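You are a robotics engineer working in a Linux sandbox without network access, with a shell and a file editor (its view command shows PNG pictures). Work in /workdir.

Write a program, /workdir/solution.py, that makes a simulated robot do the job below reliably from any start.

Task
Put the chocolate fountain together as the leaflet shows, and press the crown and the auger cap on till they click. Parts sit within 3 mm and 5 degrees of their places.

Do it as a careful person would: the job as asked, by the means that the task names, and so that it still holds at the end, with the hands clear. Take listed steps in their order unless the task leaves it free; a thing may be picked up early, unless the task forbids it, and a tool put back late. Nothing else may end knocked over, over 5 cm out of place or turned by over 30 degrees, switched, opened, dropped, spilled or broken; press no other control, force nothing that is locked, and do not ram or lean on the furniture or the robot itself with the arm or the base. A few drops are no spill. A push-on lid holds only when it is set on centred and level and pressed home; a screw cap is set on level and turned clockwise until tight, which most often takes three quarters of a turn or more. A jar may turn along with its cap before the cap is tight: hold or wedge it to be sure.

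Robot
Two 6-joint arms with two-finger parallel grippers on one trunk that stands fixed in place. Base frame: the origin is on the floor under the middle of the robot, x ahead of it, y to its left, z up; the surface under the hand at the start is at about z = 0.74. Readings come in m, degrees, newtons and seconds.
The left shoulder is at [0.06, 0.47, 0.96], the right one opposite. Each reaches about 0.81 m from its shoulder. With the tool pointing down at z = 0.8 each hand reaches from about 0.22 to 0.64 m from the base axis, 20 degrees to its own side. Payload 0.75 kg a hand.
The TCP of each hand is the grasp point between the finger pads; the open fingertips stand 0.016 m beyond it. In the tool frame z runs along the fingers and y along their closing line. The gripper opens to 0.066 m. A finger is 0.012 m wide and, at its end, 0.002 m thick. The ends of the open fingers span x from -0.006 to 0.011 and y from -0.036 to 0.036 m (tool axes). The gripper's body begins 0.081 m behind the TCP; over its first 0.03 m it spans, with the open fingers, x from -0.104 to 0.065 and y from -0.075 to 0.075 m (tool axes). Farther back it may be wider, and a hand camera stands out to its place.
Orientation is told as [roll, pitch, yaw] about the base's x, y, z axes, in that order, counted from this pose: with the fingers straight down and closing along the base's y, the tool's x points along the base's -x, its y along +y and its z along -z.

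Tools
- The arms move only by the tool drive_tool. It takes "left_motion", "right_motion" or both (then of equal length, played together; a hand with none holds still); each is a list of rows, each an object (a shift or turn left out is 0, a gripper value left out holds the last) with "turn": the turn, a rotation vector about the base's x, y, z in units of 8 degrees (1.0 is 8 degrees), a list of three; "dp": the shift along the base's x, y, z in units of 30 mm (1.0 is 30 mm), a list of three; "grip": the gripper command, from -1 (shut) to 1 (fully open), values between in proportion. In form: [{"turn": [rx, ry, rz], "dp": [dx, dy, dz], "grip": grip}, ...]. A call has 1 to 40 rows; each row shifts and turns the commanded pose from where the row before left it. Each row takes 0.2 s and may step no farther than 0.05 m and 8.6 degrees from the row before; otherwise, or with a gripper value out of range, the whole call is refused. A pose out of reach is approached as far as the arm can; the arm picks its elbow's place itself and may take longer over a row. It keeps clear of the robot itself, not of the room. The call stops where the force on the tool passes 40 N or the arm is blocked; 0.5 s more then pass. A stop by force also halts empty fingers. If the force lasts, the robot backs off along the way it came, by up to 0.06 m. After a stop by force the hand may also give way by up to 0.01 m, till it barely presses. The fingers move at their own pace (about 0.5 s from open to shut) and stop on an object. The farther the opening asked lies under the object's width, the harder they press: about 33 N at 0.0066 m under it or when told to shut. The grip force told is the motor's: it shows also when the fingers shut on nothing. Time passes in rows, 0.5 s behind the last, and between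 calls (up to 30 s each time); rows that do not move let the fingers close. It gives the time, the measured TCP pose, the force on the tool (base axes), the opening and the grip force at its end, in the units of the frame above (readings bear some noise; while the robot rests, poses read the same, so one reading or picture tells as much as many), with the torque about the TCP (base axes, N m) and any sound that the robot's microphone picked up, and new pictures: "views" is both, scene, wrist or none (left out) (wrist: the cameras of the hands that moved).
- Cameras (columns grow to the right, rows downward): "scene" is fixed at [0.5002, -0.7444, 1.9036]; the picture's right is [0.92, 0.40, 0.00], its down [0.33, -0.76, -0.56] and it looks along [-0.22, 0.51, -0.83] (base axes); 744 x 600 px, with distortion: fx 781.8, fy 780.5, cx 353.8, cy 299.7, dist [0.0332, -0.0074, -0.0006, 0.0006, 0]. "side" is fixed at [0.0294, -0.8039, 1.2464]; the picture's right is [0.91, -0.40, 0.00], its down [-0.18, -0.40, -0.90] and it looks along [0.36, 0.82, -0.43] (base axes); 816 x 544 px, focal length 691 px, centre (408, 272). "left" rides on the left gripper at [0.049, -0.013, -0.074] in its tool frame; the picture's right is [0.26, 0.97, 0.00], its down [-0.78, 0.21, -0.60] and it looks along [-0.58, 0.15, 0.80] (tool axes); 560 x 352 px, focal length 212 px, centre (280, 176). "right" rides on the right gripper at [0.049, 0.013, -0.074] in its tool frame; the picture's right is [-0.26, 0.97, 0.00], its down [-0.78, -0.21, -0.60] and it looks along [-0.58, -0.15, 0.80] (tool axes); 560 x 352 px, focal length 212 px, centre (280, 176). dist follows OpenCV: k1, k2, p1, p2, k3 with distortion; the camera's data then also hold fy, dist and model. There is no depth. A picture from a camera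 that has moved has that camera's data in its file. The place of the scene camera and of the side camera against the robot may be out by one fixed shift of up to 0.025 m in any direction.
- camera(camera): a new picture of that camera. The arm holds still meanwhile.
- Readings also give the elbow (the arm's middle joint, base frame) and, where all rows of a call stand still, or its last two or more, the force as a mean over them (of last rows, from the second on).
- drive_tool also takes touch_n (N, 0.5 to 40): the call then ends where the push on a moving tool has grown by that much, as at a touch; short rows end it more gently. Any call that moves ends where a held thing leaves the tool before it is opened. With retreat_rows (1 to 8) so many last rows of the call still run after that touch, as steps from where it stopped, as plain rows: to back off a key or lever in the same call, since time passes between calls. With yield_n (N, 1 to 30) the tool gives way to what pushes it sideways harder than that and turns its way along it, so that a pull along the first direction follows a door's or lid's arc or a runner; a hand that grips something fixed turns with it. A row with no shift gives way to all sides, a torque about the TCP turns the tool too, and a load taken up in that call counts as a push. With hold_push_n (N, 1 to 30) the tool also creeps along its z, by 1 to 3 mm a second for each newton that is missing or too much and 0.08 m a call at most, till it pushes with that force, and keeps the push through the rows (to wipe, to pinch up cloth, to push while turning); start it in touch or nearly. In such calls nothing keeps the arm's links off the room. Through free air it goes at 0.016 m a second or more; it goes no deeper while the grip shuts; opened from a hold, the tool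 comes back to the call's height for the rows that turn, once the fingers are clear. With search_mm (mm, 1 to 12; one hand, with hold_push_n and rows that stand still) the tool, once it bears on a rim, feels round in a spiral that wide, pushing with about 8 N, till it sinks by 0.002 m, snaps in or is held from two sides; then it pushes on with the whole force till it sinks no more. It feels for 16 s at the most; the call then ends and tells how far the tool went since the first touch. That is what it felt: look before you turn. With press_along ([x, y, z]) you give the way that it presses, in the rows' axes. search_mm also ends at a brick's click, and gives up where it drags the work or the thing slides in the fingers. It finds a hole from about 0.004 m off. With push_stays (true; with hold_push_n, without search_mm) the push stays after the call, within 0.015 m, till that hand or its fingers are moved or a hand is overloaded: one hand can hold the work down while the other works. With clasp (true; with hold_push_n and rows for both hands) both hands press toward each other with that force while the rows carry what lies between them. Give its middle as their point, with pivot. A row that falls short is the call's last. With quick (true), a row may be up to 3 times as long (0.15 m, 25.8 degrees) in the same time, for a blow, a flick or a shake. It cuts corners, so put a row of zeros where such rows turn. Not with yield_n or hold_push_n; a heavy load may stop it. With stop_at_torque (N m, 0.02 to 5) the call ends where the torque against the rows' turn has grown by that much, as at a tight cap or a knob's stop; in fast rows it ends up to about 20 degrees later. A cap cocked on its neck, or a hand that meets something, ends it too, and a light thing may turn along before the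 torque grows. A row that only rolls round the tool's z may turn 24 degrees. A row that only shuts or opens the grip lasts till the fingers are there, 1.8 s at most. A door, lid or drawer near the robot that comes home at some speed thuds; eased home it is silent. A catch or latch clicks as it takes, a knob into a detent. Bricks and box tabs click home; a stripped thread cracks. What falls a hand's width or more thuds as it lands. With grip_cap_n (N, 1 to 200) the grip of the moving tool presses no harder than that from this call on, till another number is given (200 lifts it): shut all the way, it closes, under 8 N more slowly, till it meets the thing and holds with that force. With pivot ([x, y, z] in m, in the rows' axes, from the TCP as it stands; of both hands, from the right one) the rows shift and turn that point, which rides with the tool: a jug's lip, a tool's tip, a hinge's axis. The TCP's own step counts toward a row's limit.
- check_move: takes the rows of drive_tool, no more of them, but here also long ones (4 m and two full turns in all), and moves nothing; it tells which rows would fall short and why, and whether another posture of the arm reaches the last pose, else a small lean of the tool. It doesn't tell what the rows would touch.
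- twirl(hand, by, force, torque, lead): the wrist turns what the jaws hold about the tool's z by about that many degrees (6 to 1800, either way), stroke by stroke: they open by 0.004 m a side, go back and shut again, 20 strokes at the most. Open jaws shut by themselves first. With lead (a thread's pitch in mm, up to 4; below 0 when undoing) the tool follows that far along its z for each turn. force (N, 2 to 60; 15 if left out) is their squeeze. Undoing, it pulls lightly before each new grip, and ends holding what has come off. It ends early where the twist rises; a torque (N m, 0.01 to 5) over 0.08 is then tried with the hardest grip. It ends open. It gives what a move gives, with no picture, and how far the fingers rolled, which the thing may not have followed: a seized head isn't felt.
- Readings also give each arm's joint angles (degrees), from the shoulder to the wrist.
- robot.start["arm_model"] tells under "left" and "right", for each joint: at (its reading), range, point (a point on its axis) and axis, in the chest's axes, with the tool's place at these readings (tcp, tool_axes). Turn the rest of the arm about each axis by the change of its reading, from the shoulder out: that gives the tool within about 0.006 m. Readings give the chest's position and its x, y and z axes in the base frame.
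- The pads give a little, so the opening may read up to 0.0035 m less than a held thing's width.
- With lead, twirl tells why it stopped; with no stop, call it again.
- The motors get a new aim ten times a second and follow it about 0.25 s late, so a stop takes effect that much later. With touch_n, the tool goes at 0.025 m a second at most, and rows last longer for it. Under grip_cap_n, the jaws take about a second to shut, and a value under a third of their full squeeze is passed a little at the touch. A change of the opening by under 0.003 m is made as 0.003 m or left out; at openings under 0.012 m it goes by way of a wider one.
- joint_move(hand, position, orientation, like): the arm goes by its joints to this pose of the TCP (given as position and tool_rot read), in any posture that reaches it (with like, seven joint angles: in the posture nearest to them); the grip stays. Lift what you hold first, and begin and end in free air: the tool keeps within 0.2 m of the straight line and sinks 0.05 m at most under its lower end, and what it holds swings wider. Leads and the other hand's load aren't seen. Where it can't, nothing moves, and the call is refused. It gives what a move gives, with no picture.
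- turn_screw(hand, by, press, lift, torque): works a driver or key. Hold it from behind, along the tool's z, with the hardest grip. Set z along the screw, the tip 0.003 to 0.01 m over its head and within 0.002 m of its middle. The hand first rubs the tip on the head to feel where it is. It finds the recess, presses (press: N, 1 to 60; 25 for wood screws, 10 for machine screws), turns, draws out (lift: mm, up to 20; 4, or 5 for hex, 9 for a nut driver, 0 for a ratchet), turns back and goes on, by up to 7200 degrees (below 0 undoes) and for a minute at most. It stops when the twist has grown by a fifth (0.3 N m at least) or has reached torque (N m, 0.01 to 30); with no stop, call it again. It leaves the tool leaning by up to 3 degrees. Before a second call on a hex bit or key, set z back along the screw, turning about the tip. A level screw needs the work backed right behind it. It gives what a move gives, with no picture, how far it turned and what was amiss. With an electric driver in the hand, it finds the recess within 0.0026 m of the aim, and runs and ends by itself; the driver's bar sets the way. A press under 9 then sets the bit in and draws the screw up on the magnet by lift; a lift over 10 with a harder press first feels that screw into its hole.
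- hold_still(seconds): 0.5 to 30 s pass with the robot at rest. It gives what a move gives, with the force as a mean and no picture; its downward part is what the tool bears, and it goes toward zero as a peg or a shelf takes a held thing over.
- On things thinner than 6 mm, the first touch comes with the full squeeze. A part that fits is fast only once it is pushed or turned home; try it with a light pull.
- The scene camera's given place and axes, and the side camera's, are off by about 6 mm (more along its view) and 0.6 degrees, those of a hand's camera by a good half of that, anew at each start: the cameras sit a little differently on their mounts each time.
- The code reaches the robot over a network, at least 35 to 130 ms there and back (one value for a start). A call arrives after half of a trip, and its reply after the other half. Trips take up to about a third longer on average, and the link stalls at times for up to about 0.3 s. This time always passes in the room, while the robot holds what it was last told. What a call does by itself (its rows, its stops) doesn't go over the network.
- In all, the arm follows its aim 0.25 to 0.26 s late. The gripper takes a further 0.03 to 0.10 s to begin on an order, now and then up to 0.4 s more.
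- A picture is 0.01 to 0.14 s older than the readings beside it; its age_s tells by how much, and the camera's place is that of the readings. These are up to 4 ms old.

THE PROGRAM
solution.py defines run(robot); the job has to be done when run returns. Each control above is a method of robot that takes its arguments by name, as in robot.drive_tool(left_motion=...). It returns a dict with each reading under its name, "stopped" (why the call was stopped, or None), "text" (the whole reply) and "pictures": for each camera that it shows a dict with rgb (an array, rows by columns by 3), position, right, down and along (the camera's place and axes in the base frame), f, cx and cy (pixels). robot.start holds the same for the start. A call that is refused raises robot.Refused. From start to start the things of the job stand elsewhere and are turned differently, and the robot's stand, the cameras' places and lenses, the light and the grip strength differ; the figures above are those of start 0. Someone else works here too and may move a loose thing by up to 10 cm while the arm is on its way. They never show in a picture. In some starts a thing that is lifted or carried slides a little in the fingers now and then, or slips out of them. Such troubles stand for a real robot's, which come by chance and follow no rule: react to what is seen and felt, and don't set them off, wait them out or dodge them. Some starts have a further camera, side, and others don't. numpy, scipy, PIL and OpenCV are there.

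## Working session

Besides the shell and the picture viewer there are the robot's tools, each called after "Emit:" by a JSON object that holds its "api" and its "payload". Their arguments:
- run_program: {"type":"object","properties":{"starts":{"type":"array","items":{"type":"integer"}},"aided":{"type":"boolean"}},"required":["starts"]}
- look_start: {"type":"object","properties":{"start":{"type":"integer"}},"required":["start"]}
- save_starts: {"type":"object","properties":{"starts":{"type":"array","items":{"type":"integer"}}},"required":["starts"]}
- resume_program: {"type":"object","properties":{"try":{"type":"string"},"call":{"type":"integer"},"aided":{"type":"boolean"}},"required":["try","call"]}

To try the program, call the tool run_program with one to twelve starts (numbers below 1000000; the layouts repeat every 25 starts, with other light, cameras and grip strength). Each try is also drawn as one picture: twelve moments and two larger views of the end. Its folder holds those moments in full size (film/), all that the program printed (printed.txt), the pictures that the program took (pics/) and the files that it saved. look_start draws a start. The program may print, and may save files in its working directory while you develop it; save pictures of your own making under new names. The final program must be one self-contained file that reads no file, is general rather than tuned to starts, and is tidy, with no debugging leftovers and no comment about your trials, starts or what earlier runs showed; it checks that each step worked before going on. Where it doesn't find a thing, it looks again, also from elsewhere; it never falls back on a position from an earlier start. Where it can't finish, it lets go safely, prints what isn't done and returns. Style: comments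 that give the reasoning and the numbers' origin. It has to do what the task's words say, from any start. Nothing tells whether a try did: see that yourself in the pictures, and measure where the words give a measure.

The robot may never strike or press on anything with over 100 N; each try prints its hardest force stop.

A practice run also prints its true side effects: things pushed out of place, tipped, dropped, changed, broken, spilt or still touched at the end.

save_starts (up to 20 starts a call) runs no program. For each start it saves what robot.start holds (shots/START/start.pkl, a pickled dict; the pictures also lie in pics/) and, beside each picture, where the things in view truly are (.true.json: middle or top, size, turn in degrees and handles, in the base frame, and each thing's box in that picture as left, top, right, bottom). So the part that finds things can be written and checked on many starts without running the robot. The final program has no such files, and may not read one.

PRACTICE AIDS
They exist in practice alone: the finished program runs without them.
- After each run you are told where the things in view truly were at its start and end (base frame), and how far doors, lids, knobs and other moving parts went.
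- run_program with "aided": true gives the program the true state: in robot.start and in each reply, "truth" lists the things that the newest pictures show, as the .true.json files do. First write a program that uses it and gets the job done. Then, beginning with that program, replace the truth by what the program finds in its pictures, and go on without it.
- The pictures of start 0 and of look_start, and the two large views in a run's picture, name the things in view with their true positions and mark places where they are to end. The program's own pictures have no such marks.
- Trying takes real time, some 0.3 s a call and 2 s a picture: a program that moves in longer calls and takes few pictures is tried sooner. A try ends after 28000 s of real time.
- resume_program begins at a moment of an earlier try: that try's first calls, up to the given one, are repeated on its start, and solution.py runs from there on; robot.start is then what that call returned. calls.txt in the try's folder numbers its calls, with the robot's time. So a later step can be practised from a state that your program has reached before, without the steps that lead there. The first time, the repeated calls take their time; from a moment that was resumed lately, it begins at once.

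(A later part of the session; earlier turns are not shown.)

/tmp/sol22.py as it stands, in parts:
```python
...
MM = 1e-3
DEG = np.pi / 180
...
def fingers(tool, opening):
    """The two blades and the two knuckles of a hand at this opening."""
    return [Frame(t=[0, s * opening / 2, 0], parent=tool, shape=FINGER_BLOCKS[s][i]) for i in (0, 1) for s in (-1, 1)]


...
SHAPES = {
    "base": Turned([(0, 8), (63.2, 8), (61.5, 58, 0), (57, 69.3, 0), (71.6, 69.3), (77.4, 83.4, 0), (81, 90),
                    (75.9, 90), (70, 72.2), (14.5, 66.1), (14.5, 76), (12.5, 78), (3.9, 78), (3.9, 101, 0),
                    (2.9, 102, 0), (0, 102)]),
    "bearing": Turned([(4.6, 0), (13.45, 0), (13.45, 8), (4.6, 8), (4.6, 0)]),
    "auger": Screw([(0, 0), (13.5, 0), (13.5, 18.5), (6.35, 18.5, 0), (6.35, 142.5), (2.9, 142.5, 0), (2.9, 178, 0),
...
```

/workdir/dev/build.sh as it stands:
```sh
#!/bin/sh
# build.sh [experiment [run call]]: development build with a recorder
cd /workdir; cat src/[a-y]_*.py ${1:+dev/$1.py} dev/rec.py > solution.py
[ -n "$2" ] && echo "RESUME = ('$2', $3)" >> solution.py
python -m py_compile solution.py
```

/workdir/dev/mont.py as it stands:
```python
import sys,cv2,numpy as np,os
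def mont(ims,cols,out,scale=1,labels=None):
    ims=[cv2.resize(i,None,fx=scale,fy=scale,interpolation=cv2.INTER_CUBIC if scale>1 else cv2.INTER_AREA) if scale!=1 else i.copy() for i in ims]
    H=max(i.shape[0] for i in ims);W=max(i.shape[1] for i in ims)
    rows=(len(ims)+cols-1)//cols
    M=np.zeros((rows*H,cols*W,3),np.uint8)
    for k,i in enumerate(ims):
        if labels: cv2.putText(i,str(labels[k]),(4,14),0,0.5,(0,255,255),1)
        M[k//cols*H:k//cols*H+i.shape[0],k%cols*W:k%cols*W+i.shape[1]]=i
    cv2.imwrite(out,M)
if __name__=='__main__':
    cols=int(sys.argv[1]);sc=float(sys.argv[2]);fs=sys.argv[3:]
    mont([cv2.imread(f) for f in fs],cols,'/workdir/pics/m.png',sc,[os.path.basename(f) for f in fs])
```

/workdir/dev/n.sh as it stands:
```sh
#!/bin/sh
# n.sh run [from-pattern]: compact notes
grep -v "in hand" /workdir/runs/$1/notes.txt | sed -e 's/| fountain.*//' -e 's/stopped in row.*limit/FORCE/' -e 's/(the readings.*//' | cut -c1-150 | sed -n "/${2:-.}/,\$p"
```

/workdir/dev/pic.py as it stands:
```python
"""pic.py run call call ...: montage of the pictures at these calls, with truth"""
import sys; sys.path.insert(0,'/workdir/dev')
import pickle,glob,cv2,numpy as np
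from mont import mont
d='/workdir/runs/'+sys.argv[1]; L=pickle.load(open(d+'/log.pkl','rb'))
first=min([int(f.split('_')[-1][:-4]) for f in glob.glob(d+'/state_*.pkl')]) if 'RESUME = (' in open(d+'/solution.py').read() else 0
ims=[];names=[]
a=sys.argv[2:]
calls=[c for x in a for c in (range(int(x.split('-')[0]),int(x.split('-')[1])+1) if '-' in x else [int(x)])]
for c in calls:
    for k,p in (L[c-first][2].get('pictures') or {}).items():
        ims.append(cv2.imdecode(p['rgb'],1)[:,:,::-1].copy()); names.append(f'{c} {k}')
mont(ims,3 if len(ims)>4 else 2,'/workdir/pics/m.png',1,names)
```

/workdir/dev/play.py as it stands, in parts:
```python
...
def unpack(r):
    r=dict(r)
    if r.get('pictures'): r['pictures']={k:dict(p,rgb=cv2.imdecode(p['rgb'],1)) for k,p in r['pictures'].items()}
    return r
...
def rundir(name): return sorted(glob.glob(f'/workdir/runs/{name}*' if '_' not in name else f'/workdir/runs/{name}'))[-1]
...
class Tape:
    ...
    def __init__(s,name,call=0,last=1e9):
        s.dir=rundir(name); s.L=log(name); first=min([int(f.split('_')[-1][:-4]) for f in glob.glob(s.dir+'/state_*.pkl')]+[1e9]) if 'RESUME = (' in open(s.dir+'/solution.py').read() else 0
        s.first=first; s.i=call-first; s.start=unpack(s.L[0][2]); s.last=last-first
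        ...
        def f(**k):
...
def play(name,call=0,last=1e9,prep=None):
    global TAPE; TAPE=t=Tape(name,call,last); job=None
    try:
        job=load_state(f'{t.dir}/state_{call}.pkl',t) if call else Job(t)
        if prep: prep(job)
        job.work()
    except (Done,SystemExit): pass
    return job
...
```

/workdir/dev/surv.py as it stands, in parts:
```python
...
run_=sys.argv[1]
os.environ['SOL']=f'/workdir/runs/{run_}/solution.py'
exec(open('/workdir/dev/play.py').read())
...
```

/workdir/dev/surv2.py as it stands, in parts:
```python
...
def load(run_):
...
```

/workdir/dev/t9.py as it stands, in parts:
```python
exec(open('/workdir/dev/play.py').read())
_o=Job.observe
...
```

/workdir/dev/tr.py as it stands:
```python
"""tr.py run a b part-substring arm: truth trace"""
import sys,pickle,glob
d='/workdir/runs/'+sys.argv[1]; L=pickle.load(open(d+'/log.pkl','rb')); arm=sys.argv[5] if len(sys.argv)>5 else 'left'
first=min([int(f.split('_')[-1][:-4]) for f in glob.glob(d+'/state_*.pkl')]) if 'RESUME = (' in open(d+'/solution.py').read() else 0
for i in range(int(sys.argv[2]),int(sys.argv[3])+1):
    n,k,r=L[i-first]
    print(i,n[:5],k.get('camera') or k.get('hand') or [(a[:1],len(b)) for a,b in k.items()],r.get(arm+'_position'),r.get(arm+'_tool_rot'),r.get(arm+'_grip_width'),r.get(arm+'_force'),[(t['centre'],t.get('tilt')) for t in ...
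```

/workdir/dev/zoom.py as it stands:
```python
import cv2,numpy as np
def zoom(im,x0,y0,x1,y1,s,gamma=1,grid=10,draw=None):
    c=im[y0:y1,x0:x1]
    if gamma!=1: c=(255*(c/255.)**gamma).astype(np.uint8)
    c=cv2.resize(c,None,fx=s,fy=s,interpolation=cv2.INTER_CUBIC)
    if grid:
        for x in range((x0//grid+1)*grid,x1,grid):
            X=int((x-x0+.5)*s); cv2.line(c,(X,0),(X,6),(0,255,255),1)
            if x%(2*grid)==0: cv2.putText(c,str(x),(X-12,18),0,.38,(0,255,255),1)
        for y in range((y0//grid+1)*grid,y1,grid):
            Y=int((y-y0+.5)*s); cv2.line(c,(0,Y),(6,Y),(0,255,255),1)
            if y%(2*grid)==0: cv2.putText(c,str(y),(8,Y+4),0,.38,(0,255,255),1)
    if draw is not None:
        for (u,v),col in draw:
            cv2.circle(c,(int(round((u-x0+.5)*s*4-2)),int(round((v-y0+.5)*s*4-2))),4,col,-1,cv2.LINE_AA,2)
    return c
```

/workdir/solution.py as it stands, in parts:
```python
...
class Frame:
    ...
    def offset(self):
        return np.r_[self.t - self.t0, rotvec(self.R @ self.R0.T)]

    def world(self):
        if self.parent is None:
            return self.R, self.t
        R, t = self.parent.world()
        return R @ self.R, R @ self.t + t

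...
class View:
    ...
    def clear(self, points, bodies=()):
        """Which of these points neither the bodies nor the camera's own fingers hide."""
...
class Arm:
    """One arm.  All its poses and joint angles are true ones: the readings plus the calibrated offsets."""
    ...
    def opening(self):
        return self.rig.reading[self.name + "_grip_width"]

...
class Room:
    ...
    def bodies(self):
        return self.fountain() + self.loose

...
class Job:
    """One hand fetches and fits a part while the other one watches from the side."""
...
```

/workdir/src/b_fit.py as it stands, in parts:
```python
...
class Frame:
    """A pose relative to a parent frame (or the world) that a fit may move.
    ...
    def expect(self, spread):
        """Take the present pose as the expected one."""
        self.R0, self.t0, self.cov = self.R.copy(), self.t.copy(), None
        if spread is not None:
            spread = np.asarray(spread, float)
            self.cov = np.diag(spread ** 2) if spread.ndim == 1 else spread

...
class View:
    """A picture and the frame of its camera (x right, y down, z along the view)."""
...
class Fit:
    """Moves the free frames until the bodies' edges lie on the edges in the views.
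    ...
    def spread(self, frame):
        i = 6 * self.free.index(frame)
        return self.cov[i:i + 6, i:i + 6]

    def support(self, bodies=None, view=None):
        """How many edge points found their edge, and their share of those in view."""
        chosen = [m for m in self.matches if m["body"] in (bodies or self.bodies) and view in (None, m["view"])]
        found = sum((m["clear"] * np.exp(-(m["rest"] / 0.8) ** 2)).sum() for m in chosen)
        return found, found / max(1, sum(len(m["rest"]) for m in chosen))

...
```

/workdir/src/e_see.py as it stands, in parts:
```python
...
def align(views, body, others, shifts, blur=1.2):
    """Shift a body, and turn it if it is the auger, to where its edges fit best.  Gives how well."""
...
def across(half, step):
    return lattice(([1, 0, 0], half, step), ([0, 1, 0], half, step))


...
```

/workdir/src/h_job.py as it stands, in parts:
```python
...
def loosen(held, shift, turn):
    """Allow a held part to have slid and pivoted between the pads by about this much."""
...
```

```bash
cd /workdir; for s in 46 49 55 27; do echo "=== $s"; sh dev/n.sh 027_start$s "== .*tower" | grep -v "settle\|down z\|^== \|locate" | head -70; done
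```

```text
=== 46
  pick tower left 90.0 [50.0, 0.0, 0.0] room 14.9 at [573.6, 298.2, 740.0]
  hover moved [1.6, -1.0, 0.7] 0.80/167
  see  [-3.1, -1.0, 275.7] [0.5, -0.3] true [-2.0, -1.0, 274.0] tilt 1 0.83/162 0.79/132 
  !! drive_tool None thud
  DROPPED 0 0.0 true [1.0, 0.0, 66.0] tilt 0
  TROUBLE test drop 0.81/620
-- recover [call 135]
  released
  see  [-0.7, -1.1, 68.0] [-0.1, -0.2] true [1.0, 0.0, 66.0] tilt 0 0.00/0 0.86/134 
  pick large tier right 26.0 [48.0, 0.0, 0.0] room 40.4 at [547.7, -166.5, 740.0]
  hover moved [6.5, 0.9, 0.4] 0.80/272
  see  [-2.4, -2.0, 274.1] [0.1, 0.3] true [-2.0, -2.0, 273.0] tilt 0 0.70/306 0.72/118 
  DROPPED 0 0.0 true [-6.0, -6.0, 227.0] tilt 31
  TROUBLE test drop 0.77/639
-- recover [call 201]
  released
  see  [-0.2, -1.3, 229.3] [-22.3, -18.9] true [-6.0, -6.0, 227.0] tilt 31 0.77/126 0.82/199 
  TROUBLE the large tier hasn't gone down to its seat 0.81/530
  pick large tier right 26.0 [50.0, 0.0, 0.0] room 20.799999237060547 at [522.3, 20.7, 969.4]
  hover moved [2.1, 1.9, 0.5] 0.66/267
  set down at [530.0, -180.0, 740.0]
  pick large tier right 26.0 [48.0, 0.0, 0.0] room 34.7 at [530.7, -180.2, 740.1]
  hover moved [3.0, 1.2, 0.4] 0.78/256
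  see  [-3.4, 0.5, 273.5] [-0.2, 0.4] true [-3.0, 1.0, 273.0] tilt 1 0.72/305 0.70/117 
  see  [-1.2, 0.8, 240.4] [0.1, -0.3] true [-1.0, 1.0, 240.0] tilt 1 0.69/305 0.69/137 
  DIP large tier right [0, 0] -8.2
  released
  see  [0.1, 0.7, 105.8] [0.1, 0.3] true [1.0, 1.0, 106.0] tilt 0 0.72/194 0.67/98 
  pick spacer left 8.5 [40.0, 0.0, 0.0] room 44.0 at [414.0, 176.4, 740.0]
  hover moved [-0.3, 0.1, -0.2] 0.78/191
  see  [-0.2, -0.7, 275.3] [-0.1, -0.5] true [1.0, 0.0, 275.0] tilt 1 0.76/250 0.73/69 
  !! drive_tool None thud
  DROPPED 0 0.0 true [1.0, 0.0, 136.0] tilt 0
  TROUBLE test drop 0.76/660
-- recover [call 320]
  released
  see  [1.6, 1.3, 133.9] [1.4, 1.7] true [1.0, 0.0, 136.0] tilt 0 0.00/0 0.86/42 
  pick medium tier right 26.0 [50.0, 0.0, 0.0] room 42.6 at [413.8, -312.9, 740.0]
  hover moved [4.2, -1.2, 0.3] 0.83/261
  see  [-3.0, -0.7, 277.8] [-0.1, -0.1] true [-2.0, -1.0, 277.0] tilt 1 0.68/319 0.69/108 
  DROPPED 0 0.0 true [-7.0, -1.0, 228.0] tilt 28
  TROUBLE test drop 0.74/732
-- recover [call 382]
  released
  see  [-0.6, -0.5, 229.5] [-26.4, -3.6] true [-7.0, -1.0, 228.0] tilt 28 0.77/138 0.82/183 
  TROUBLE the medium tier hasn't gone down to its seat 0.78/600
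  pick medium tier right 26.0 [50.0, 0.0, -30.0] room 19.100000381469727 at [521.8, 21.8, 969.7]
  hover moved [0.7, -0.5, -0.0] 0.70/254
  set down at [530.0, -180.0, 740.0]
  pick medium tier right 26.0 [50.0, 0.0, 0.0] room 32.5 at [531.5, -181.2, 740.2]
  hover moved [3.6, 0.1, 0.4] 0.80/263
  see  [-2.9, -2.0, 275.3] [-0.2, 0.1] true [-2.0, -2.0, 275.0] tilt 1 0.69/336 0.73/108 
  see  [0.1, 0.4, 239.9] [0.3, -0.5] true [1.0, 1.0, 239.0] tilt 1 0.68/337 0.65/131 
  DIP medium tier right [0, 0] -8.6
  released
  see  [0.5, 0.8, 148.0] [0.2, 0.3] true [1.0, 1.0, 148.0] tilt 0 0.74/224 0.64/125 
  pick spacer right 8.5 [50.0, 0.0, 0.0] room 25.1 at [394.5, -186.2, 740.0]
  hover moved [1.8, -1.3, -0.1] 0.83/181
  see  [-1.3, 1.8, 272.6] [-0.4, -0.6] true [0.0, 2.0, 272.0] tilt 0 0.66/217 0.72/58 
  DROPPED 0 0.0 true [-5.0, 6.0, 227.0] tilt 44
  TROUBLE test drop 0.71/645
-- recover [call 505]
  released
  see  [-14.0, 11.8, 175.0] [0.7, -3.1] true [1.0, 1.0, 136.0] tilt 0 0.00/0 0.50/80 
  TROUBLE the spacer hasn't gone down to its seat 0.63/385
  pick spacer left 8.5 [50.0, 0.0, 0.0] room 11.399999618530273 at [508.8, 34.6, 915.2]
  hover moved [-8.1, 1.4, -0.5] 0.40/147
  TROUBLE the fingers didn't close well on the spacer 0.40/147
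-- recover [call 551]
  TROUBLE the spacer is not to be seen 0.76/7547
=== 49
  pick tower right 110.0 [60.0, 0.0, 0.0] room 19.7 at [245.7, 248.5, 740.0]
  hover moved [-4.7, -9.4, -1.1] 0.88/84
  see  [11.1, 0.6, 271.6] [-0.6, 0.9] true [10.0, 2.0, 270.0] tilt 1 0.82/80 0.82/148 
  !! drive_tool None thud
  DROPPED 2 0.0 true [0.0, 0.0, 66.0] tilt 0
  TROUBLE test drop 0.82/603
-- recover [call 138]
  released
  see  [-0.2, 0.8, 66.9] [-0.1, 0.0] true [0.0, 0.0, 66.0] tilt 0 0.00/0 0.88/150 
  pick large tier right 26.0 [48.0, 0.0, 0.0] room 35.5 at [419.7, -240.9, 740.0]
  hover moved [-10.1, -4.2, -0.5] 0.64/258
  TROUBLE the fingers didn't close well on the large tier 0.64/258
-- recover [call 189]
  pick large tier right 26.0 [48.0, 0.0, 0.0] room 34.0 at [448.1, -215.6, 740.0]
  hover moved [-11.0, -4.5, -0.6] 0.62/256
  TROUBLE the fingers didn't close well on the large tier 0.62/256
-- recover [call 248]
  pick large tier right 26.0 [48.0, 0.0, 0.0] room 27.0 at [469.2, -192.2, 740.0]
  hover moved [-12.1, -4.9, -0.5] 0.61/257
  TROUBLE the fingers didn't close well on the large tier 0.61/257
-- recover [call 303]
  pick large tier right 26.0 [48.0, 0.0, 30.0] room 40.0 at [490.3, -165.9, 740.0]
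  TROUBLE the large tier is not where it was 0.22/256
-- recover [call 350]
  pick large tier right 26.0 [48.0, 0.0, 30.0] room 40.0 at [490.2, -166.0, 740.0]
  TROUBLE the large tier is not where it was 0.22/258
-- recover [call 390]
  pick large tier right 26.0 [48.0, 0.0, 30.0] room 40.0 at [490.1, -166.4, 740.0]
  TROUBLE the large tier is not where it was 0.20/257
-- recover [call 430]
  pick large tier right 26.0 [48.0, 0.0, 30.0] room 40.0 at [490.0, -166.2, 740.0]
  TROUBLE the large tier is not where it was 0.24/257
-- recover [call 470]
  pick large tier right 26.0 [48.0, 0.0, 30.0] room 40.0 at [489.6, -166.3, 740.0]
  TROUBLE the large tier is not where it was 0.22/262
-- recover [call 510]
=== 55
  pick tower left 90.0 [60.0, 0.0, 0.0] room 17.9 at [419.4, 178.5, 740.0]
  hover moved [-2.2, 0.1, -0.3] 0.81/126
  see  [-4.8, -1.7, 274.6] [0.2, -0.2] true [-3.0, -3.0, 271.0] tilt 1 0.70/141 0.53/152 
  DROPPED 1 0.0 true [0.0, 0.0, 66.0] tilt 0
  TROUBLE test drop 0.67/642
-- recover [call 159]
  released
  see  [-1.3, -1.7, 67.6] [0.6, 0.2] true [0.0, 0.0, 66.0] tilt 0 0.00/0 0.70/138 
  pick large tier right 26.0 [48.0, 0.0, 0.0] room 35.2 at [375.7, -334.1, 740.0]
  hover moved [5.5, -7.6, -0.1] 0.78/267
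  see  [4.1, -2.4, 270.4] [-1.2, 1.2] true [-2.0, 3.0, 272.0] tilt 2 0.64/309 0.53/132 
  DROPPED 0 0.0 true [0.0, 8.0, 227.0] tilt 28
  TROUBLE test drop 0.66/673
-- recover [call 225]
  released
  see  [3.6, -4.7, 226.5] [2.2, 27.2] true [0.0, 8.0, 227.0] tilt 28 0.70/173 0.69/221 
  TROUBLE the large tier hasn't gone down to its seat 0.71/585
  pick large tier left 26.0 [50.0, 0.0, -30.0] room 19.399999618530273 at [370.7, -144.8, 967.1]
  hover moved [-1.2, -0.9, 0.4] 0.62/266
  set down at [390.0, 40.0, 740.0]
  pick large tier right 26.0 [48.0, 0.0, -45.0] room 21.4 at [390.3, 40.5, 740.0]
  hover moved [1.0, 0.4, -0.2] 0.78/260
  see  [3.4, -0.3, 274.3] [-0.0, 0.0] true [2.0, 1.0, 274.0] tilt 0 0.64/299 0.69/128 
  see  [-1.5, 0.5, 240.0] [0.2, 0.1] true [-3.0, 2.0, 240.0] tilt 0 0.67/300 0.54/169 
  DIP large tier right [0, 0] -6.3
  released
  see  [1.2, 0.5, 105.7] [0.5, 0.3] true [1.0, 1.0, 106.0] tilt 0 0.63/227 0.65/107 
  pick spacer right 8.5 [10.0, 0.0, 135.0] room 14.3 at [231.5, -405.6, 740.0]
  hover moved [2.4, 0.9, -0.1] 0.71/193
  set down at [290.0, -360.0, 740.0]
  pick spacer right 8.5 [35.0, 0.0, 75.0] room 37.2 at [291.9, -357.5, 740.1]
  hover moved [1.5, 0.8, -0.2] 0.69/192
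  see  [-0.3, 0.4, 274.9] [0.1, 0.2] true [0.0, 1.0, 275.0] tilt 1 0.69/247 0.74/45 
  DROPPED 2 17.4 true [-2.0, 4.0, 229.0] tilt 23
  TROUBLE test drop 0.70/672
-- recover [call 365]
  released
  see  [0.0, -0.1, 229.2] [-15.8, 13.8] true [-2.0, 1.0, 229.0] tilt 21 0.75/160 0.64/130 
  TROUBLE the spacer hasn't gone down to its seat 0.73/709
  TROUBLE no hand can get at the spacer 0.70/4742
-- recover [call 407]
  TROUBLE no hand can get at the spacer 0.70/4775
-- recover [call 443]
  TROUBLE no hand can get at the spacer 0.71/4769
-- recover [call 479]
  TROUBLE no hand can get at the spacer 0.71/4767
-- recover [call 515]
  TROUBLE no hand can get at the spacer 0.71/4729
-- recover [call 551]
  TROUBLE no hand can get at the spacer 0.70/4794
-- recover [call 587]
  TROUBLE no hand can get at the spacer 0.71/4748
-- recover [call 623]
=== 27
  pick tower left 110.0 [45.0, 0.0, 0.0] room 35.6 at [355.5, 376.5, 740.0]
  hover moved [19.7, -8.3, -0.1] 0.47/176
  see  [-10.2, 17.4, 290.7] [3.8, -7.9] true [-4.0, 6.0, 290.0] tilt 9 0.77/79 0.78/118 
  !! drive_tool None thud
  DROPPED 1 0.0 true [0.0, 0.0, 66.0] tilt 0
  TROUBLE test drop 0.71/533
-- recover [call 110]
  released
  see  [-0.3, -0.5, 65.6] [0.6, 0.9] true [0.0, 0.0, 66.0] tilt 0 0.00/0 0.68/135 
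  pick large tier right 26.0 [43.0, 0.0, 0.0] room 37.0 at [408.6, -182.4, 740.0]
  hover moved [0.9, 2.3, -0.1] 0.72/264
  see  [0.8, -1.2, 267.2] [-0.1, 0.2] true [1.0, -2.0, 267.0] tilt 0 0.65/300 0.75/136 
  !! drive_tool None thud
  DROPPED 1 0.0 true [0.0, -1.0, 106.0] tilt 0
  TROUBLE test drop 0.76/636
-- recover [call 176]
  released
  see  [0.2, -1.6, 104.0] [-0.3, 0.1] true [0.0, -1.0, 106.0] tilt 0 0.00/0 0.77/92 
  pick spacer right 8.5 [35.0, 0.0, 45.0] room 16.4 at [252.7, -140.3, 740.0]
  hover moved [-1.4, 7.0, 0.0] 0.60/180
  see  [0.0, -3.9, 273.8] [-0.4, 0.7] true [-1.0, -4.0, 274.0] tilt 1 0.61/240 0.79/79 
  DROPPED 0 0.0 true [-2.0, -8.0, 227.0] tilt 44
  TROUBLE test drop 0.71/721
-- recover [call 230]
  released
  see  [-9.6, 11.7, 134.9] [1.6, -2.4] true [-2.0, -8.0, 227.0] tilt 44 0.53/2 0.56/76 
  TROUBLE the spacer hasn't gone down to its seat 0.60/425
  pick spacer left 8.5 [40.0, 0.0, 0.0] room 11.399999618530273 at [374.9, 12.0, 874.9]
  hover moved [-3.1, 1.0, -0.5] 0.38/132
  TROUBLE the fingers didn't close well on the spacer 0.38/132
-- recover [call 276]
  pick spacer right 8.5 [45.0, 0.0, 30.0] room 10.0 at [258.4, -42.3, 740.0]
  hover moved [-1.0, 10.3, 0.4] 0.64/171
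  see  [-1.6, -4.4, 273.2] [0.6, 0.9] true [-2.0, -5.0, 273.0] tilt 1 0.65/250 0.88/43 
  see  [0.7, 1.0, 243.3] [-2.8, -4.1] true [0.0, 1.0, 244.0] tilt 5 0.57/238 0.63/68 
  DIP spacer right [0, 0] 3.9
  see  [-0.1, -2.1, 243.9] [-5.0, -2.0] true [0.0, -3.0, 245.0] tilt 5 0.56/255 0.70/58 
  DIP spacer right [0, 0] 7.2
  see  [0.0, -0.5, 243.5] [-1.9, -3.3] true [1.0, -2.0, 244.0] tilt 4 0.54/261 0.56/60 
  DIP spacer right [1, 0] -0.5
  see  [8.1, 7.4, 240.0] [15.4, 9.7] true [-2.0, -5.0, 245.0] tilt 16 0.32/83 0.24/68 
  DIP spacer right [-1, 0] -0.6
  TROUBLE the spacer is gone from the hand 0.40/625
-- recover [call 412]
  released
  TROUBLE the spacer is not to be seen on the fountain 0.26/121
  TROUBLE the spacer is not to be seen 0.70/8430
-- recover [call 482]
  TROUBLE the spacer is not to be seen 0.70/8407
-- recover [call 546]
  TROUBLE the spacer is not to be seen 0.70/8443
-- recover [call 610]
  TROUBLE the spacer is not to be seen 0.70/8413
-- recover [call 674]
  TROUBLE the spacer is not to be seen 0.70/8397
-- recover [call 738]
```

```bash
cd /workdir; grep -v "down z" runs/027_start49/notes.txt | head -62 | sed -e 's/\[(.*)\] offsets/offsets/' | cut -c1-220; python dev/tr.py 027_start49 183 190 large right
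```

```text
-- recover [call 0]
  locate True 14 views 0.79/7419 base [387.8, -50.1, 740.2] offsets [[-0.0, -0.0, -0.2, 0.5, 0.4, -2.4], [0.6, 0.8, 0.2, -0.8, -2.0, -0.6]]
== [call 37] t=43 bearing
  pick bearing left 8.0 [30.0, 0.0, 30.0] room 20.8 at [317.5, 91.4, 740.0]
  hover moved [1.3, 0.0, -0.0] 0.80/78
    settle z 14 x1 [1.5, 0.2, 0.2]
  in hand [-1.3, 0.5, -0.4] turn [0.3, 0.7, 0.1] 0.76 w 25.5
  in hand [-0.2, 0.1, 0.2] turn [0.0, -0.1, 0.0] 0.79 w 25.5
  see  [0.8, 0.8, 113.2] [0.2, 0.1] true [1.0, 0.0, 112.0] tilt 1 0.79/97 0.72/21 | fountain 0.87/316 0.79/326 inn [0.2, 0.1, 1.0] [1.7, 1.3, 2.3]
    settle z 108 x1 [0.4, 1.3, -2.9]
  in hand [0.0, -0.0, 0.0] turn [-0.0, 0.1, 0.0] 0.80 w 25.5
  see  [0.5, 1.3, 105.0] [0.2, -0.4] true [1.0, 1.0, 104.0] tilt 1 0.80/97 0.71/19 | fountain 0.86/312 0.79/313 inn [-0.1, 0.1, 0.0] [0.1, 0.4, 0.2]
    settle z 106 x5 [-1.2, -0.2, 0.2]
  DIP bearing left [0, 0] 1.2
    settle z 108 x1 [0.2, -0.7, 0.2]
  in hand [0.0, -0.0, 0.2] turn [-0.0, 0.3, 0.0] 0.73 w 25.1
  see  [0.3, -0.6, 107.9] [0.1, -0.3] true [0.0, -1.0, 106.0] tilt 1 0.73/94 0.72/20 | fountain 0.86/311 0.80/325 inn [-0.0, 0.1, -0.1] [0.0, 0.2, 0.0]
    settle z 106 x3 [-0.1, -0.1, -1.3]
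  DIP bearing left [0, 0] -6.3
  released
  see  [0.4, -0.7, 78.0] [-1.2, 0.2] true [0.0, -1.0, 78.0] tilt 0 0.76/74 0.77/43 | fountain 0.88/340 0.82/326 inn [-0.4, 0.1, -0.4] [0.0, 0.1, 0.0]
== [call 70] t=106 auger
  pick auger left 100.0 [40.0, 0.0, 30.0] room 16.0 at [444.2, 97.2, 740.0]
  hover moved [-0.5, 1.6, 0.0] 0.74/251
    settle z 106 x1 [0.3, 0.1, -0.5]
  in hand [-0.9, 1.3, -1.3] turn [-10.9, 0.2, -12.2] 0.66 w 25.5
  in hand [-0.6, -0.1, 0.8] turn [-8.0, -0.8, -9.7] 0.75 w 25.5
  see  [0.3, -0.4, 111.3] [-0.3, 0.2] true [0.0, 0.0, 110.0] tilt 0 0.78/280 0.72/256 | fountain 0.89/119 0.80/364 inn [0.1, -0.4, 0.8] [0.5, 0.3, 0.2]
    settle z 108 x1 [1.3, 0.6, -1.7]
  in hand [-0.0, -0.1, -0.1] turn [-1.0, -0.0, -1.2] 0.81 w 25.5
  see  [1.7, 0.3, 106.5] [-0.1, -0.2] true [2.0, 0.0, 105.0] tilt 0 0.78/285 0.71/262 | fountain 0.89/126 0.79/361 inn [0.1, -0.1, 0.2] [0.0, 0.1, 0.0]
    settle z 106 x3 [-0.7, 0.0, 0.7]
  DIP auger left [0, 0] -6.8
  released
  see  [0.1, -0.7, 87.0] [-0.1, 0.0] true [0.0, -1.0, 86.0] tilt 0 0.75/259 0.74/284 | fountain 0.91/150 0.78/354 inn [-0.1, 0.3, -0.3] [-0.1, -0.0, -0.2]
== [call 95] t=153 tower
  pick tower right 110.0 [60.0, 0.0, 0.0] room 19.7 at [245.7, 248.5, 740.0]
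  hover moved [-4.7, -9.4, -1.1] 0.88/84
    settle z 113 x20 [1.9, -0.4, -0.4]
  in hand [-1.7, -0.3, -1.1] turn [-0.0, 1.3, 0.6] 0.66 w 31.5
  in hand [1.2, -0.5, 4.8] turn [0.5, 0.2, 0.2] 0.85 w 31.5
  see  [11.1, 0.6, 271.6] [-0.6, 0.9] true [10.0, 2.0, 270.0] tilt 1 0.82/80 0.82/148 | fountain 0.00/0 0.82/375 inn [0.2, 0.8, 1.9] [0.4, -0.3, -0.9]
    settle z 269 x2 [-1.4, 0.6, -0.7]
    settle z 226 x2 [-0.5, 0.1, -0.4]
  !! drive_tool None thud
  DROPPED 2 0.0 true [0.0, 0.0, 66.0] tilt 0
  TROUBLE test drop 0.82/603
-- recover [call 138]
  released
  see  [-0.2, 0.8, 66.9] [-0.1, 0.0] true [0.0, 0.0, 66.0] tilt 0 0.00/0 0.88/150 | fountain 0.00/0 0.92/152 inn [0.0, 0.0, -0.1] [-0.0, -0.1, 0.0]
  locate True 14 views 0.81/6061 base [388.8, -49.0, 740.5] offsets [[0.2, -0.0, -0.3, 0.5, 0.5, -2.4], [0.6, 1.2, -0.4, -0.8, -1.6, -0.8]]
== [call 179] t=268 tower
== [call 179] t=268 large tier
  pick large tier right 26.0 [48.0, 0.0, 0.0] room 35.5 at [419.7, -240.9, 740.0]
  hover moved [-10.1, -4.2, -0.5] 0.64/258
    settle z 31 x1 [0.2, -0.5, 0.9]
  TROUBLE the fingers didn't close well on the large tier 0.64/258
-- recover [call 189]
  locate True 14 views 0.81/6037 base [388.8, -49.1, 740.4] offsets [[0.2, -0.0, -0.2, 0.5, 0.4, -2.3], [0.6, 1.2, -0.3, -0.8, -1.7, -0.8]]
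== [call 234] t=340 large tier
  pick large tier right 26.0 [48.0, 0.0, 0.0] room 34.0 at [448.1, -215.6, 740.0]
  hover moved [-11.0, -4.5, -0.6] 0.62/256
183 joint right [0.3835, -0.2702, 0.9024] [2.0, -46.8, 29.1] 0.0661 [0.6, -0.2, 3.0] [([0.415, -0.241, 0.755], 0)]  
184 joint right [0.3839, -0.2696, 0.8784] [1.8, -46.8, 29.4] 0.0661 [0.6, 0.9, 2.4] [([0.415, -0.241, 0.755], 0)]  
185 drive [('r', 3)] [0.3869, -0.269, 0.8076] [1.2, -46.8, 29.5] 0.0661 [-2.9, -2.6, 3.3] [([0.415, -0.241, 0.755], 0)]  
186 camer right None None None None [([0.415, -0.241, 0.755], 0)]  
187 drive [('r', 8)] [0.4008, -0.2582, 0.7844] [0.9, -47.4, 30.1] 0.0661 [-3.7, -2.8, 4.5] [([0.415, -0.241, 0.755], 0)]  
188 drive [('r', 2)] [0.4053, -0.2551, 0.78] [1.0, -47.4, 30.1] 0.0661 [-2.7, -1.6, 3.6] [([0.415, -0.241, 0.755], 0)]  
189 drive [('r', 3)] [0.4056, -0.2546, 0.7795] [1.1, -47.5, 30.0] 0.0 [-2.2, -2.0, 3.5] [([0.443, -0.216, 0.755], 0)]  
190 drive [('l', 1)] [0.4057, -0.2546, 0.7795] [1.1, -47.5, 30.0] 0.0 [-2.9, -1.2, 3.9] [([0.443, -0.216, 0.755], 0)]  
```

```bash
cd /workdir; grep -v "down z" runs/027_start27/notes.txt | head -32 | sed -e 's/\[(.*)\] offsets/offsets/' | cut -c1-220; python dev/pic.py 027_start49 183-189 348-350
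```

```text
-- recover [call 0]
  locate True 14 views 0.73/7723 base [384.4, -0.4, 740.1] offsets [[0.6, 0.2, -0.2, -1.1, 0.7, 0.3], [0.4, 0.1, -0.3, -0.8, 0.4, -1.5]]
== [call 37] t=43 bearing
  pick bearing left 8.0 [35.0, 0.0, 30.0] room 20.0 at [429.1, 258.3, 740.0]
  hover moved [-4.4, -0.3, -0.2] 0.76/83
    settle z 14 x1 [-1.5, -0.5, -1.1]
  in hand [-1.1, -0.2, 0.9] turn [-0.0, 1.1, 0.0] 0.81 w 25.7
  in hand [-0.5, 0.1, 0.9] turn [-0.1, -0.4, 0.0] 0.76 w 25.7
  see  [-0.2, -2.9, 112.8] [-0.1, 0.3] true [0.0, -3.0, 112.0] tilt 1 0.76/90 0.53/28 | fountain 0.83/293 0.74/412 inn [-0.2, -0.6, 1.0] [-0.1, -0.7, -1.0]
    settle z 108 x2 [0.7, 1.2, -0.9]
  in hand [-0.1, -0.0, 0.1] turn [0.1, -0.1, -0.0] 0.77 w 25.7
  see  [0.7, 1.4, 107.0] [-0.1, -0.3] true [1.0, 1.0, 106.0] tilt 0 0.76/91 0.48/27 | fountain 0.83/293 0.74/404 inn [0.0, 0.2, -0.1] [-0.3, 0.1, 0.0]
    settle z 106 x3 [-0.0, -0.3, -0.8]
  DIP bearing left [0, 0] -7.0
  released
  see  [0.4, -0.7, 77.7] [-1.0, 0.5] true [0.0, -1.0, 78.0] tilt 0 0.71/73 0.66/46 | fountain 0.82/324 0.74/410 inn [-0.1, 0.1, -0.1] [-0.0, -0.1, 0.0]
== [call 62] t=96 auger
  pick auger left 120.0 [35.0, 0.0, 0.0] room 38.8 at [387.3, 138.7, 740.0]
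  hover moved [-0.6, 0.8, 0.1] 0.68/164
    settle z 126 x1 [0.8, 0.8, -0.1]
  in hand [1.1, -0.7, -1.2] turn [2.8, 1.0, 3.5] 0.67 w 25.0
  in hand [-1.2, 0.3, 1.2] turn [-6.9, -0.9, -9.2] 0.75 w 25.0
  see  [-0.5, -2.2, 110.3] [-0.5, 0.5] true [-1.0, -1.0, 111.0] tilt 1 0.77/189 0.65/265 | fountain 0.81/76 0.74/402 inn [0.2, -0.2, -0.1] [-0.1, -0.0, 0.0]
    settle z 108 x1 [0.3, -1.1, 0.0]
  in hand [-0.1, -0.0, 0.0] turn [0.0, -0.1, 0.0] 0.78 w 25.0
  see  [0.3, -1.2, 108.0] [0.2, 0.3] true [0.0, 0.0, 109.0] tilt 0 0.78/192 0.66/261 | fountain 0.82/82 0.74/407 inn [-0.0, -0.0, -0.0] [0.0, 0.1, 0.1]
    settle z 106 x4 [0.3, 0.5, -1.6]
  DIP auger left [0, 0] -6.4
  released
  see  [0.6, -0.5, 85.4] [-0.0, -0.0] true [1.0, 0.0, 86.0] tilt 0 0.74/162 0.63/269 | fountain 0.83/107 0.75/400 inn [0.1, 0.2, -0.1] [-0.0, 0.0, -0.1]
== [call 87] t=139 tower
  pick tower left 110.0 [45.0, 0.0, 0.0] room 35.6 at [355.5, 376.5, 740.0]
```

View /workdir/pics/m.png

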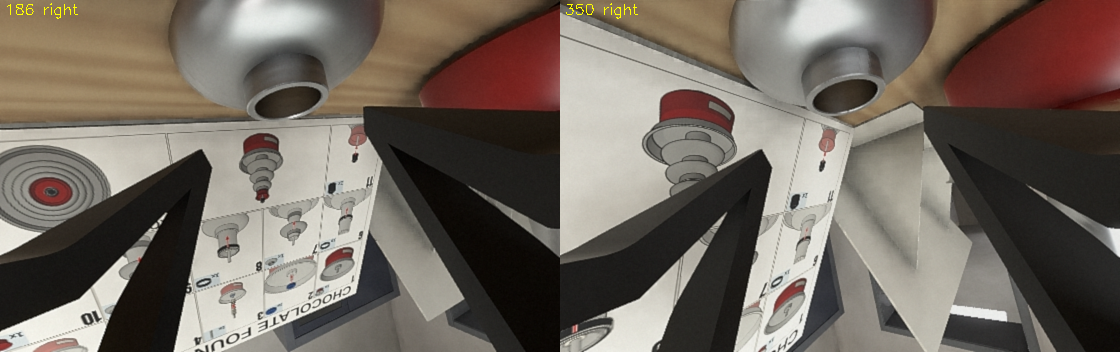

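```bash
cd /workdir; mkdir -p /tmp/hov; cat > dev/hov.py <<'E'
"""hov.py run: collect the hover and first in-hand views of each pick"""
import sys,os
run_=sys.argv[1]; os.environ['SOL']=f'/workdir/runs/{run_}/solution.py'; os.environ['NOTES']='/dev/null'
exec(open('/workdir/dev/play.py').read())
out=[]; cur={}
_look=Arm.look
def look(s):
    v=_look(s); r=TAPE.L[TAPE.i][2]
    if 'g' in cur:
        g=cur['g']; d=dict(pic=r['pictures'][s.name],R=v.tool.R.copy(),t=v.tool.t.copy(),mount=s.mount,op=s.opening(),read=v.read,off=s.offset.copy(),call=TAPE.i,truth=r.get('truth'))
        if 'hover' not in cur:
            cur.update(hover=d,name=g.body.name,arm=s.name,bR=g.body.R.copy(),bt=g.body.t.copy(),att=g.attitude,h=g.height,others=[(b.name,*b.world()) for b in JOB.room.bodies() if b is not g.body],base=JOB.room.base.t.copy())
        else:
            cur.update(hand=d,hR=JOB.held.R.copy(),ht=JOB.held.t.copy(),fit_t=g.body.t.copy()); raise Done
    return v
Arm.look=look
_pick=Job.pick
def pick(s,g):
    global JOB; JOB=s; cur['g']=g
    try: _pick(s,g)
    except Trouble: cur['fit_t']=g.body.t.copy(); raise Done
Job.pick=pick
def nosurvey(s): raise Done
Job.survey=nosurvey; Job.press=lambda s,step:nosurvey(s)
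for c in sorted(int(f.split('_')[-1][:-4]) for f in glob.glob(rundir(run_)+'/state_*.pkl')):
    cur.clear()
    try: play(run_,c)
    except Exception as e: print(run_,c,'err',repr(e)[:80])
    cur.pop('g',None)
    if 'hover' in cur: out.append(dict(cur))
pickle.dump(out,open(f'/tmp/hov/{run_}.pkl','wb')); print(run_,len(out),flush=True)
E
time (ls runs | grep "^02[467]" | xargs -P 2 -n 1 python dev/hov.py 2>&1 | grep -v "^Step\|^Not done" | tr '\n' ';')
```

```text
024_start1 9;024_start10 9;024_start11 10;024_start12 9;024_start14 9;024_start13 9;024_start15 9;024_start4 9;024_start6 9;024_start5 9;024_start9 2;024_start7 9;026_start16 11;026_start17 10;026_start21 14;026_start22 10;026_start19 9;026_start23 15;026_start24 11;026_start30 11;026_start29 10;026_start34 10;026_start45 10;026_start50 11;027_start27 7;027_start46 10;027_start49 11;027_start55 6;
real	1m56.999s
user	3m10.076s
sys	0m11.708s
```

```bash
cd /workdir; cat > dev/hov2.py <<'E'
import sys,os
exec(open('/workdir/dev/play.py').read())
def mk(d):
    tool=Frame(d['R'],d['t']); v=View(dict(d['pic'],rgb=cv2.imdecode(d['pic']['rgb'],1)),Frame(*d['mount'],parent=tool)); v.tool,v.fingers=tool,fingers(tool,d['op']); return v
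def fr(n,R,t):
    b=Frame(R,t,shape=SHAPES[n]); b.name=n; return b
if __name__=='__main__':
  res=[]
  for f in sorted(glob.glob('/tmp/hov/*.pkl')):
    line=[]
    for p in pickle.load(open(f,'rb')):
        if p['bt'][2]>.76 or 'fit_t' not in p: continue
        v=mk(p['hover']); others=[fr(*o) for o in p['others']]; b=fr(p['name'],p['bR'],p['fit_t']); eye=v.frame.world()[1]
        Fit.DEPTH_DOUBT=.003; best=None; scr=isinstance(b.shape,Screw)
        for s in (-.1,-.05,0,.05,.1):
            b.R,b.t=p['bR'],p['fit_t']+s*(p['fit_t']+b.shape.middle-eye)
            align([v],b,others,across(3*MM,1*MM))
            b.expect([8*MM,8*MM,8*MM,1*DEG,1*DEG,.5 if scr else 1e-4])
            F=Fit([v],[b],others,(4,3,2,1.5,1.5)); sh=F.support()[1]
            if best is None or sh>best[0]: best=sh,b.t.copy(),np.sqrt(F.spread(b)[2,2])
        dz=best[1][2]-p['base'][2]; r=dict(run=f[9:-4],name=p['name'],arm=p['arm'],dz=dz,share=best[0],sd=best[2],moved=best[1]-p['fit_t'],R=v.tool.R,q=p['hover']['read'])
        if 'hand' in p:
            Fit.DEPTH_DOUBT=.003; w=mk(p['hand']); h=fr(p['name'],p['hR'],p['ht']); h.parent=w.tool; loosen(h,4*MM,3*DEG)
            F=Fit([w],[h],[],(8,6,4,3,2,1.5)); r['inhand']=(h.t+p['h']*h.R[:,2])-(p['ht']+p['h']*p['hR'][:,2]); r['hs']=F.support()[1]
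        res.append(r); line.append('%s%s %.0f'%(p['name'][:3],p['arm'][0].upper(),dz*1e3))
    print(f[9:-4],' '.join(sorted(line,key=lambda s:s[3])),flush=True)
  pickle.dump(res,open('/tmp/hovres.pkl','wb'))
E
sh dev/build.sh; time python dev/hov2.py
```

```text
024_start1 augL 0 spaL -1 smaL -1 towR 2 larR -1 medR -0 spaR -4 croR -2 capR 1
024_start10 augL 1 towL 2 spaL 0 smaL 1 capL 1 larR -0 spaR -1 medR -1 croR -0
024_start11 augL 0 towL 1 spaL 0 smaL 1 smaL 1 capL 1 larR 0 spaR -2 medR -1 croR -0
024_start12 augL 1 towL 3 spaL -1 smaL 1 capL -1 larR 0 medR -1 spaR -3 croR -2
024_start13 towL -1 spaL -0 smaL -3 augR 1 larR -1 spaR -2 medR 1 croR -1 capR 0
024_start14 augL -1 towL -1 spaL -0 smaL -0 larR 0 medR -1 spaR -3 croR -1 capR -0
024_start15 augR 0 towR 0 larR 1 spaR 1 medR -0 spaR -0 smaR 1 croR 1 capR 1
024_start4 augL 0 towL 2 spaL -1 smaL -0 larR -1 medR -2 spaR -3 croR -2 capR -2
024_start5 augL -1 towL -2 spaL -2 capL -0 larR 0 medR 1 spaR -0 smaR -1 croR 0
024_start6 augL 1 towL 2 spaL -1 smaL 1 larR 1 medR -0 spaR -1 croR 0 capR 0
024_start7 augL -0 towL 0 spaL -0 smaL -1 capL -0 larR 0 medR -0 spaR -2 croR -0
024_start9 towL 1 augR -0
026_start16 beaL -1 augL 3 towL 4 spaL 1 spaL -2 smaL 2 capL -2 larR -2 medR -2 spaR -3 croR -3
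026_start17 augL -1 towL 1 spaL -1 smaL -1 beaR -0 larR 0 medR -1 spaR -2 croR -1 capR 0
026_start19 towL -0 towL 1 spaL -2 smaL -1 augR 0 larR -1 medR -0 spaR -2 croR -1
026_start21 beaL -1 beaL -0 beaL 0 beaL -1 augL -0 towL 2 spaL -2 spaL -1 smaL 1 capL 1 larR 2 spaR -0 medR 1 croR 1
026_start22 beaL -3 towL -0 spaL -1 smaL 1 capL 1 augR -1 larR 0 spaR -1 medR -0 croR 2
026_start23 beaL -1 augL -1 towL -0 spaL -0 spaL -3 smaL -0 larR 3 medR 2 croR 3 capR 3 capR 12 capR 13 capR -3 capR 11 capR 14
026_start24 beaL -1 augL 0 spaL 0 smaL 1 capL 0 towR 2 towR 2 larR -0 spaR -2 medR -1 croR -2
026_start29 towL 1 augL 1 towL 1 spaL -1 smaL -1 capL 2 larR -2 medR -2 spaR -3 croR -3
026_start30 augL -1 augL 1 augL -2 towL -0 spaL -2 larR 0 spaR -2 medR 0 smaR 0 croR -0 capR -0
026_start34 towL -1 spaL -3 smaL -2 beaR -1 augR -0 larR -0 medR -1 spaR -2 croR -1 capR 2
026_start45 beaL -2 augL 2 towL -1 spaL -1 smaL 0 larR 1 medR -1 spaR -1 croR -0 capR 0
026_start50 augL -0 beaL -3 towL 0 spaL -1 smaL 0 augR -1 larR 0 spaR -2 medR 0 croR 1 capR 1
027_start27 beaL -2 augL 1 towL 8 larR -0 spaR -0 spaR 1
027_start46 beaL -3 augL 1 towL 2 spaL -2 larR 2 medR 1 spaR -1
027_start49 beaL -0 augL 2 towR -3 larR -3 larR -3 larR -4 larR -8 larR -8 larR -6 larR -7 larR -9
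027_start55 augL -1 augL -0 towL -1 larR -1 spaR -2
real	0m23.484s
user	0m22.508s
sys	0m1.136s
```

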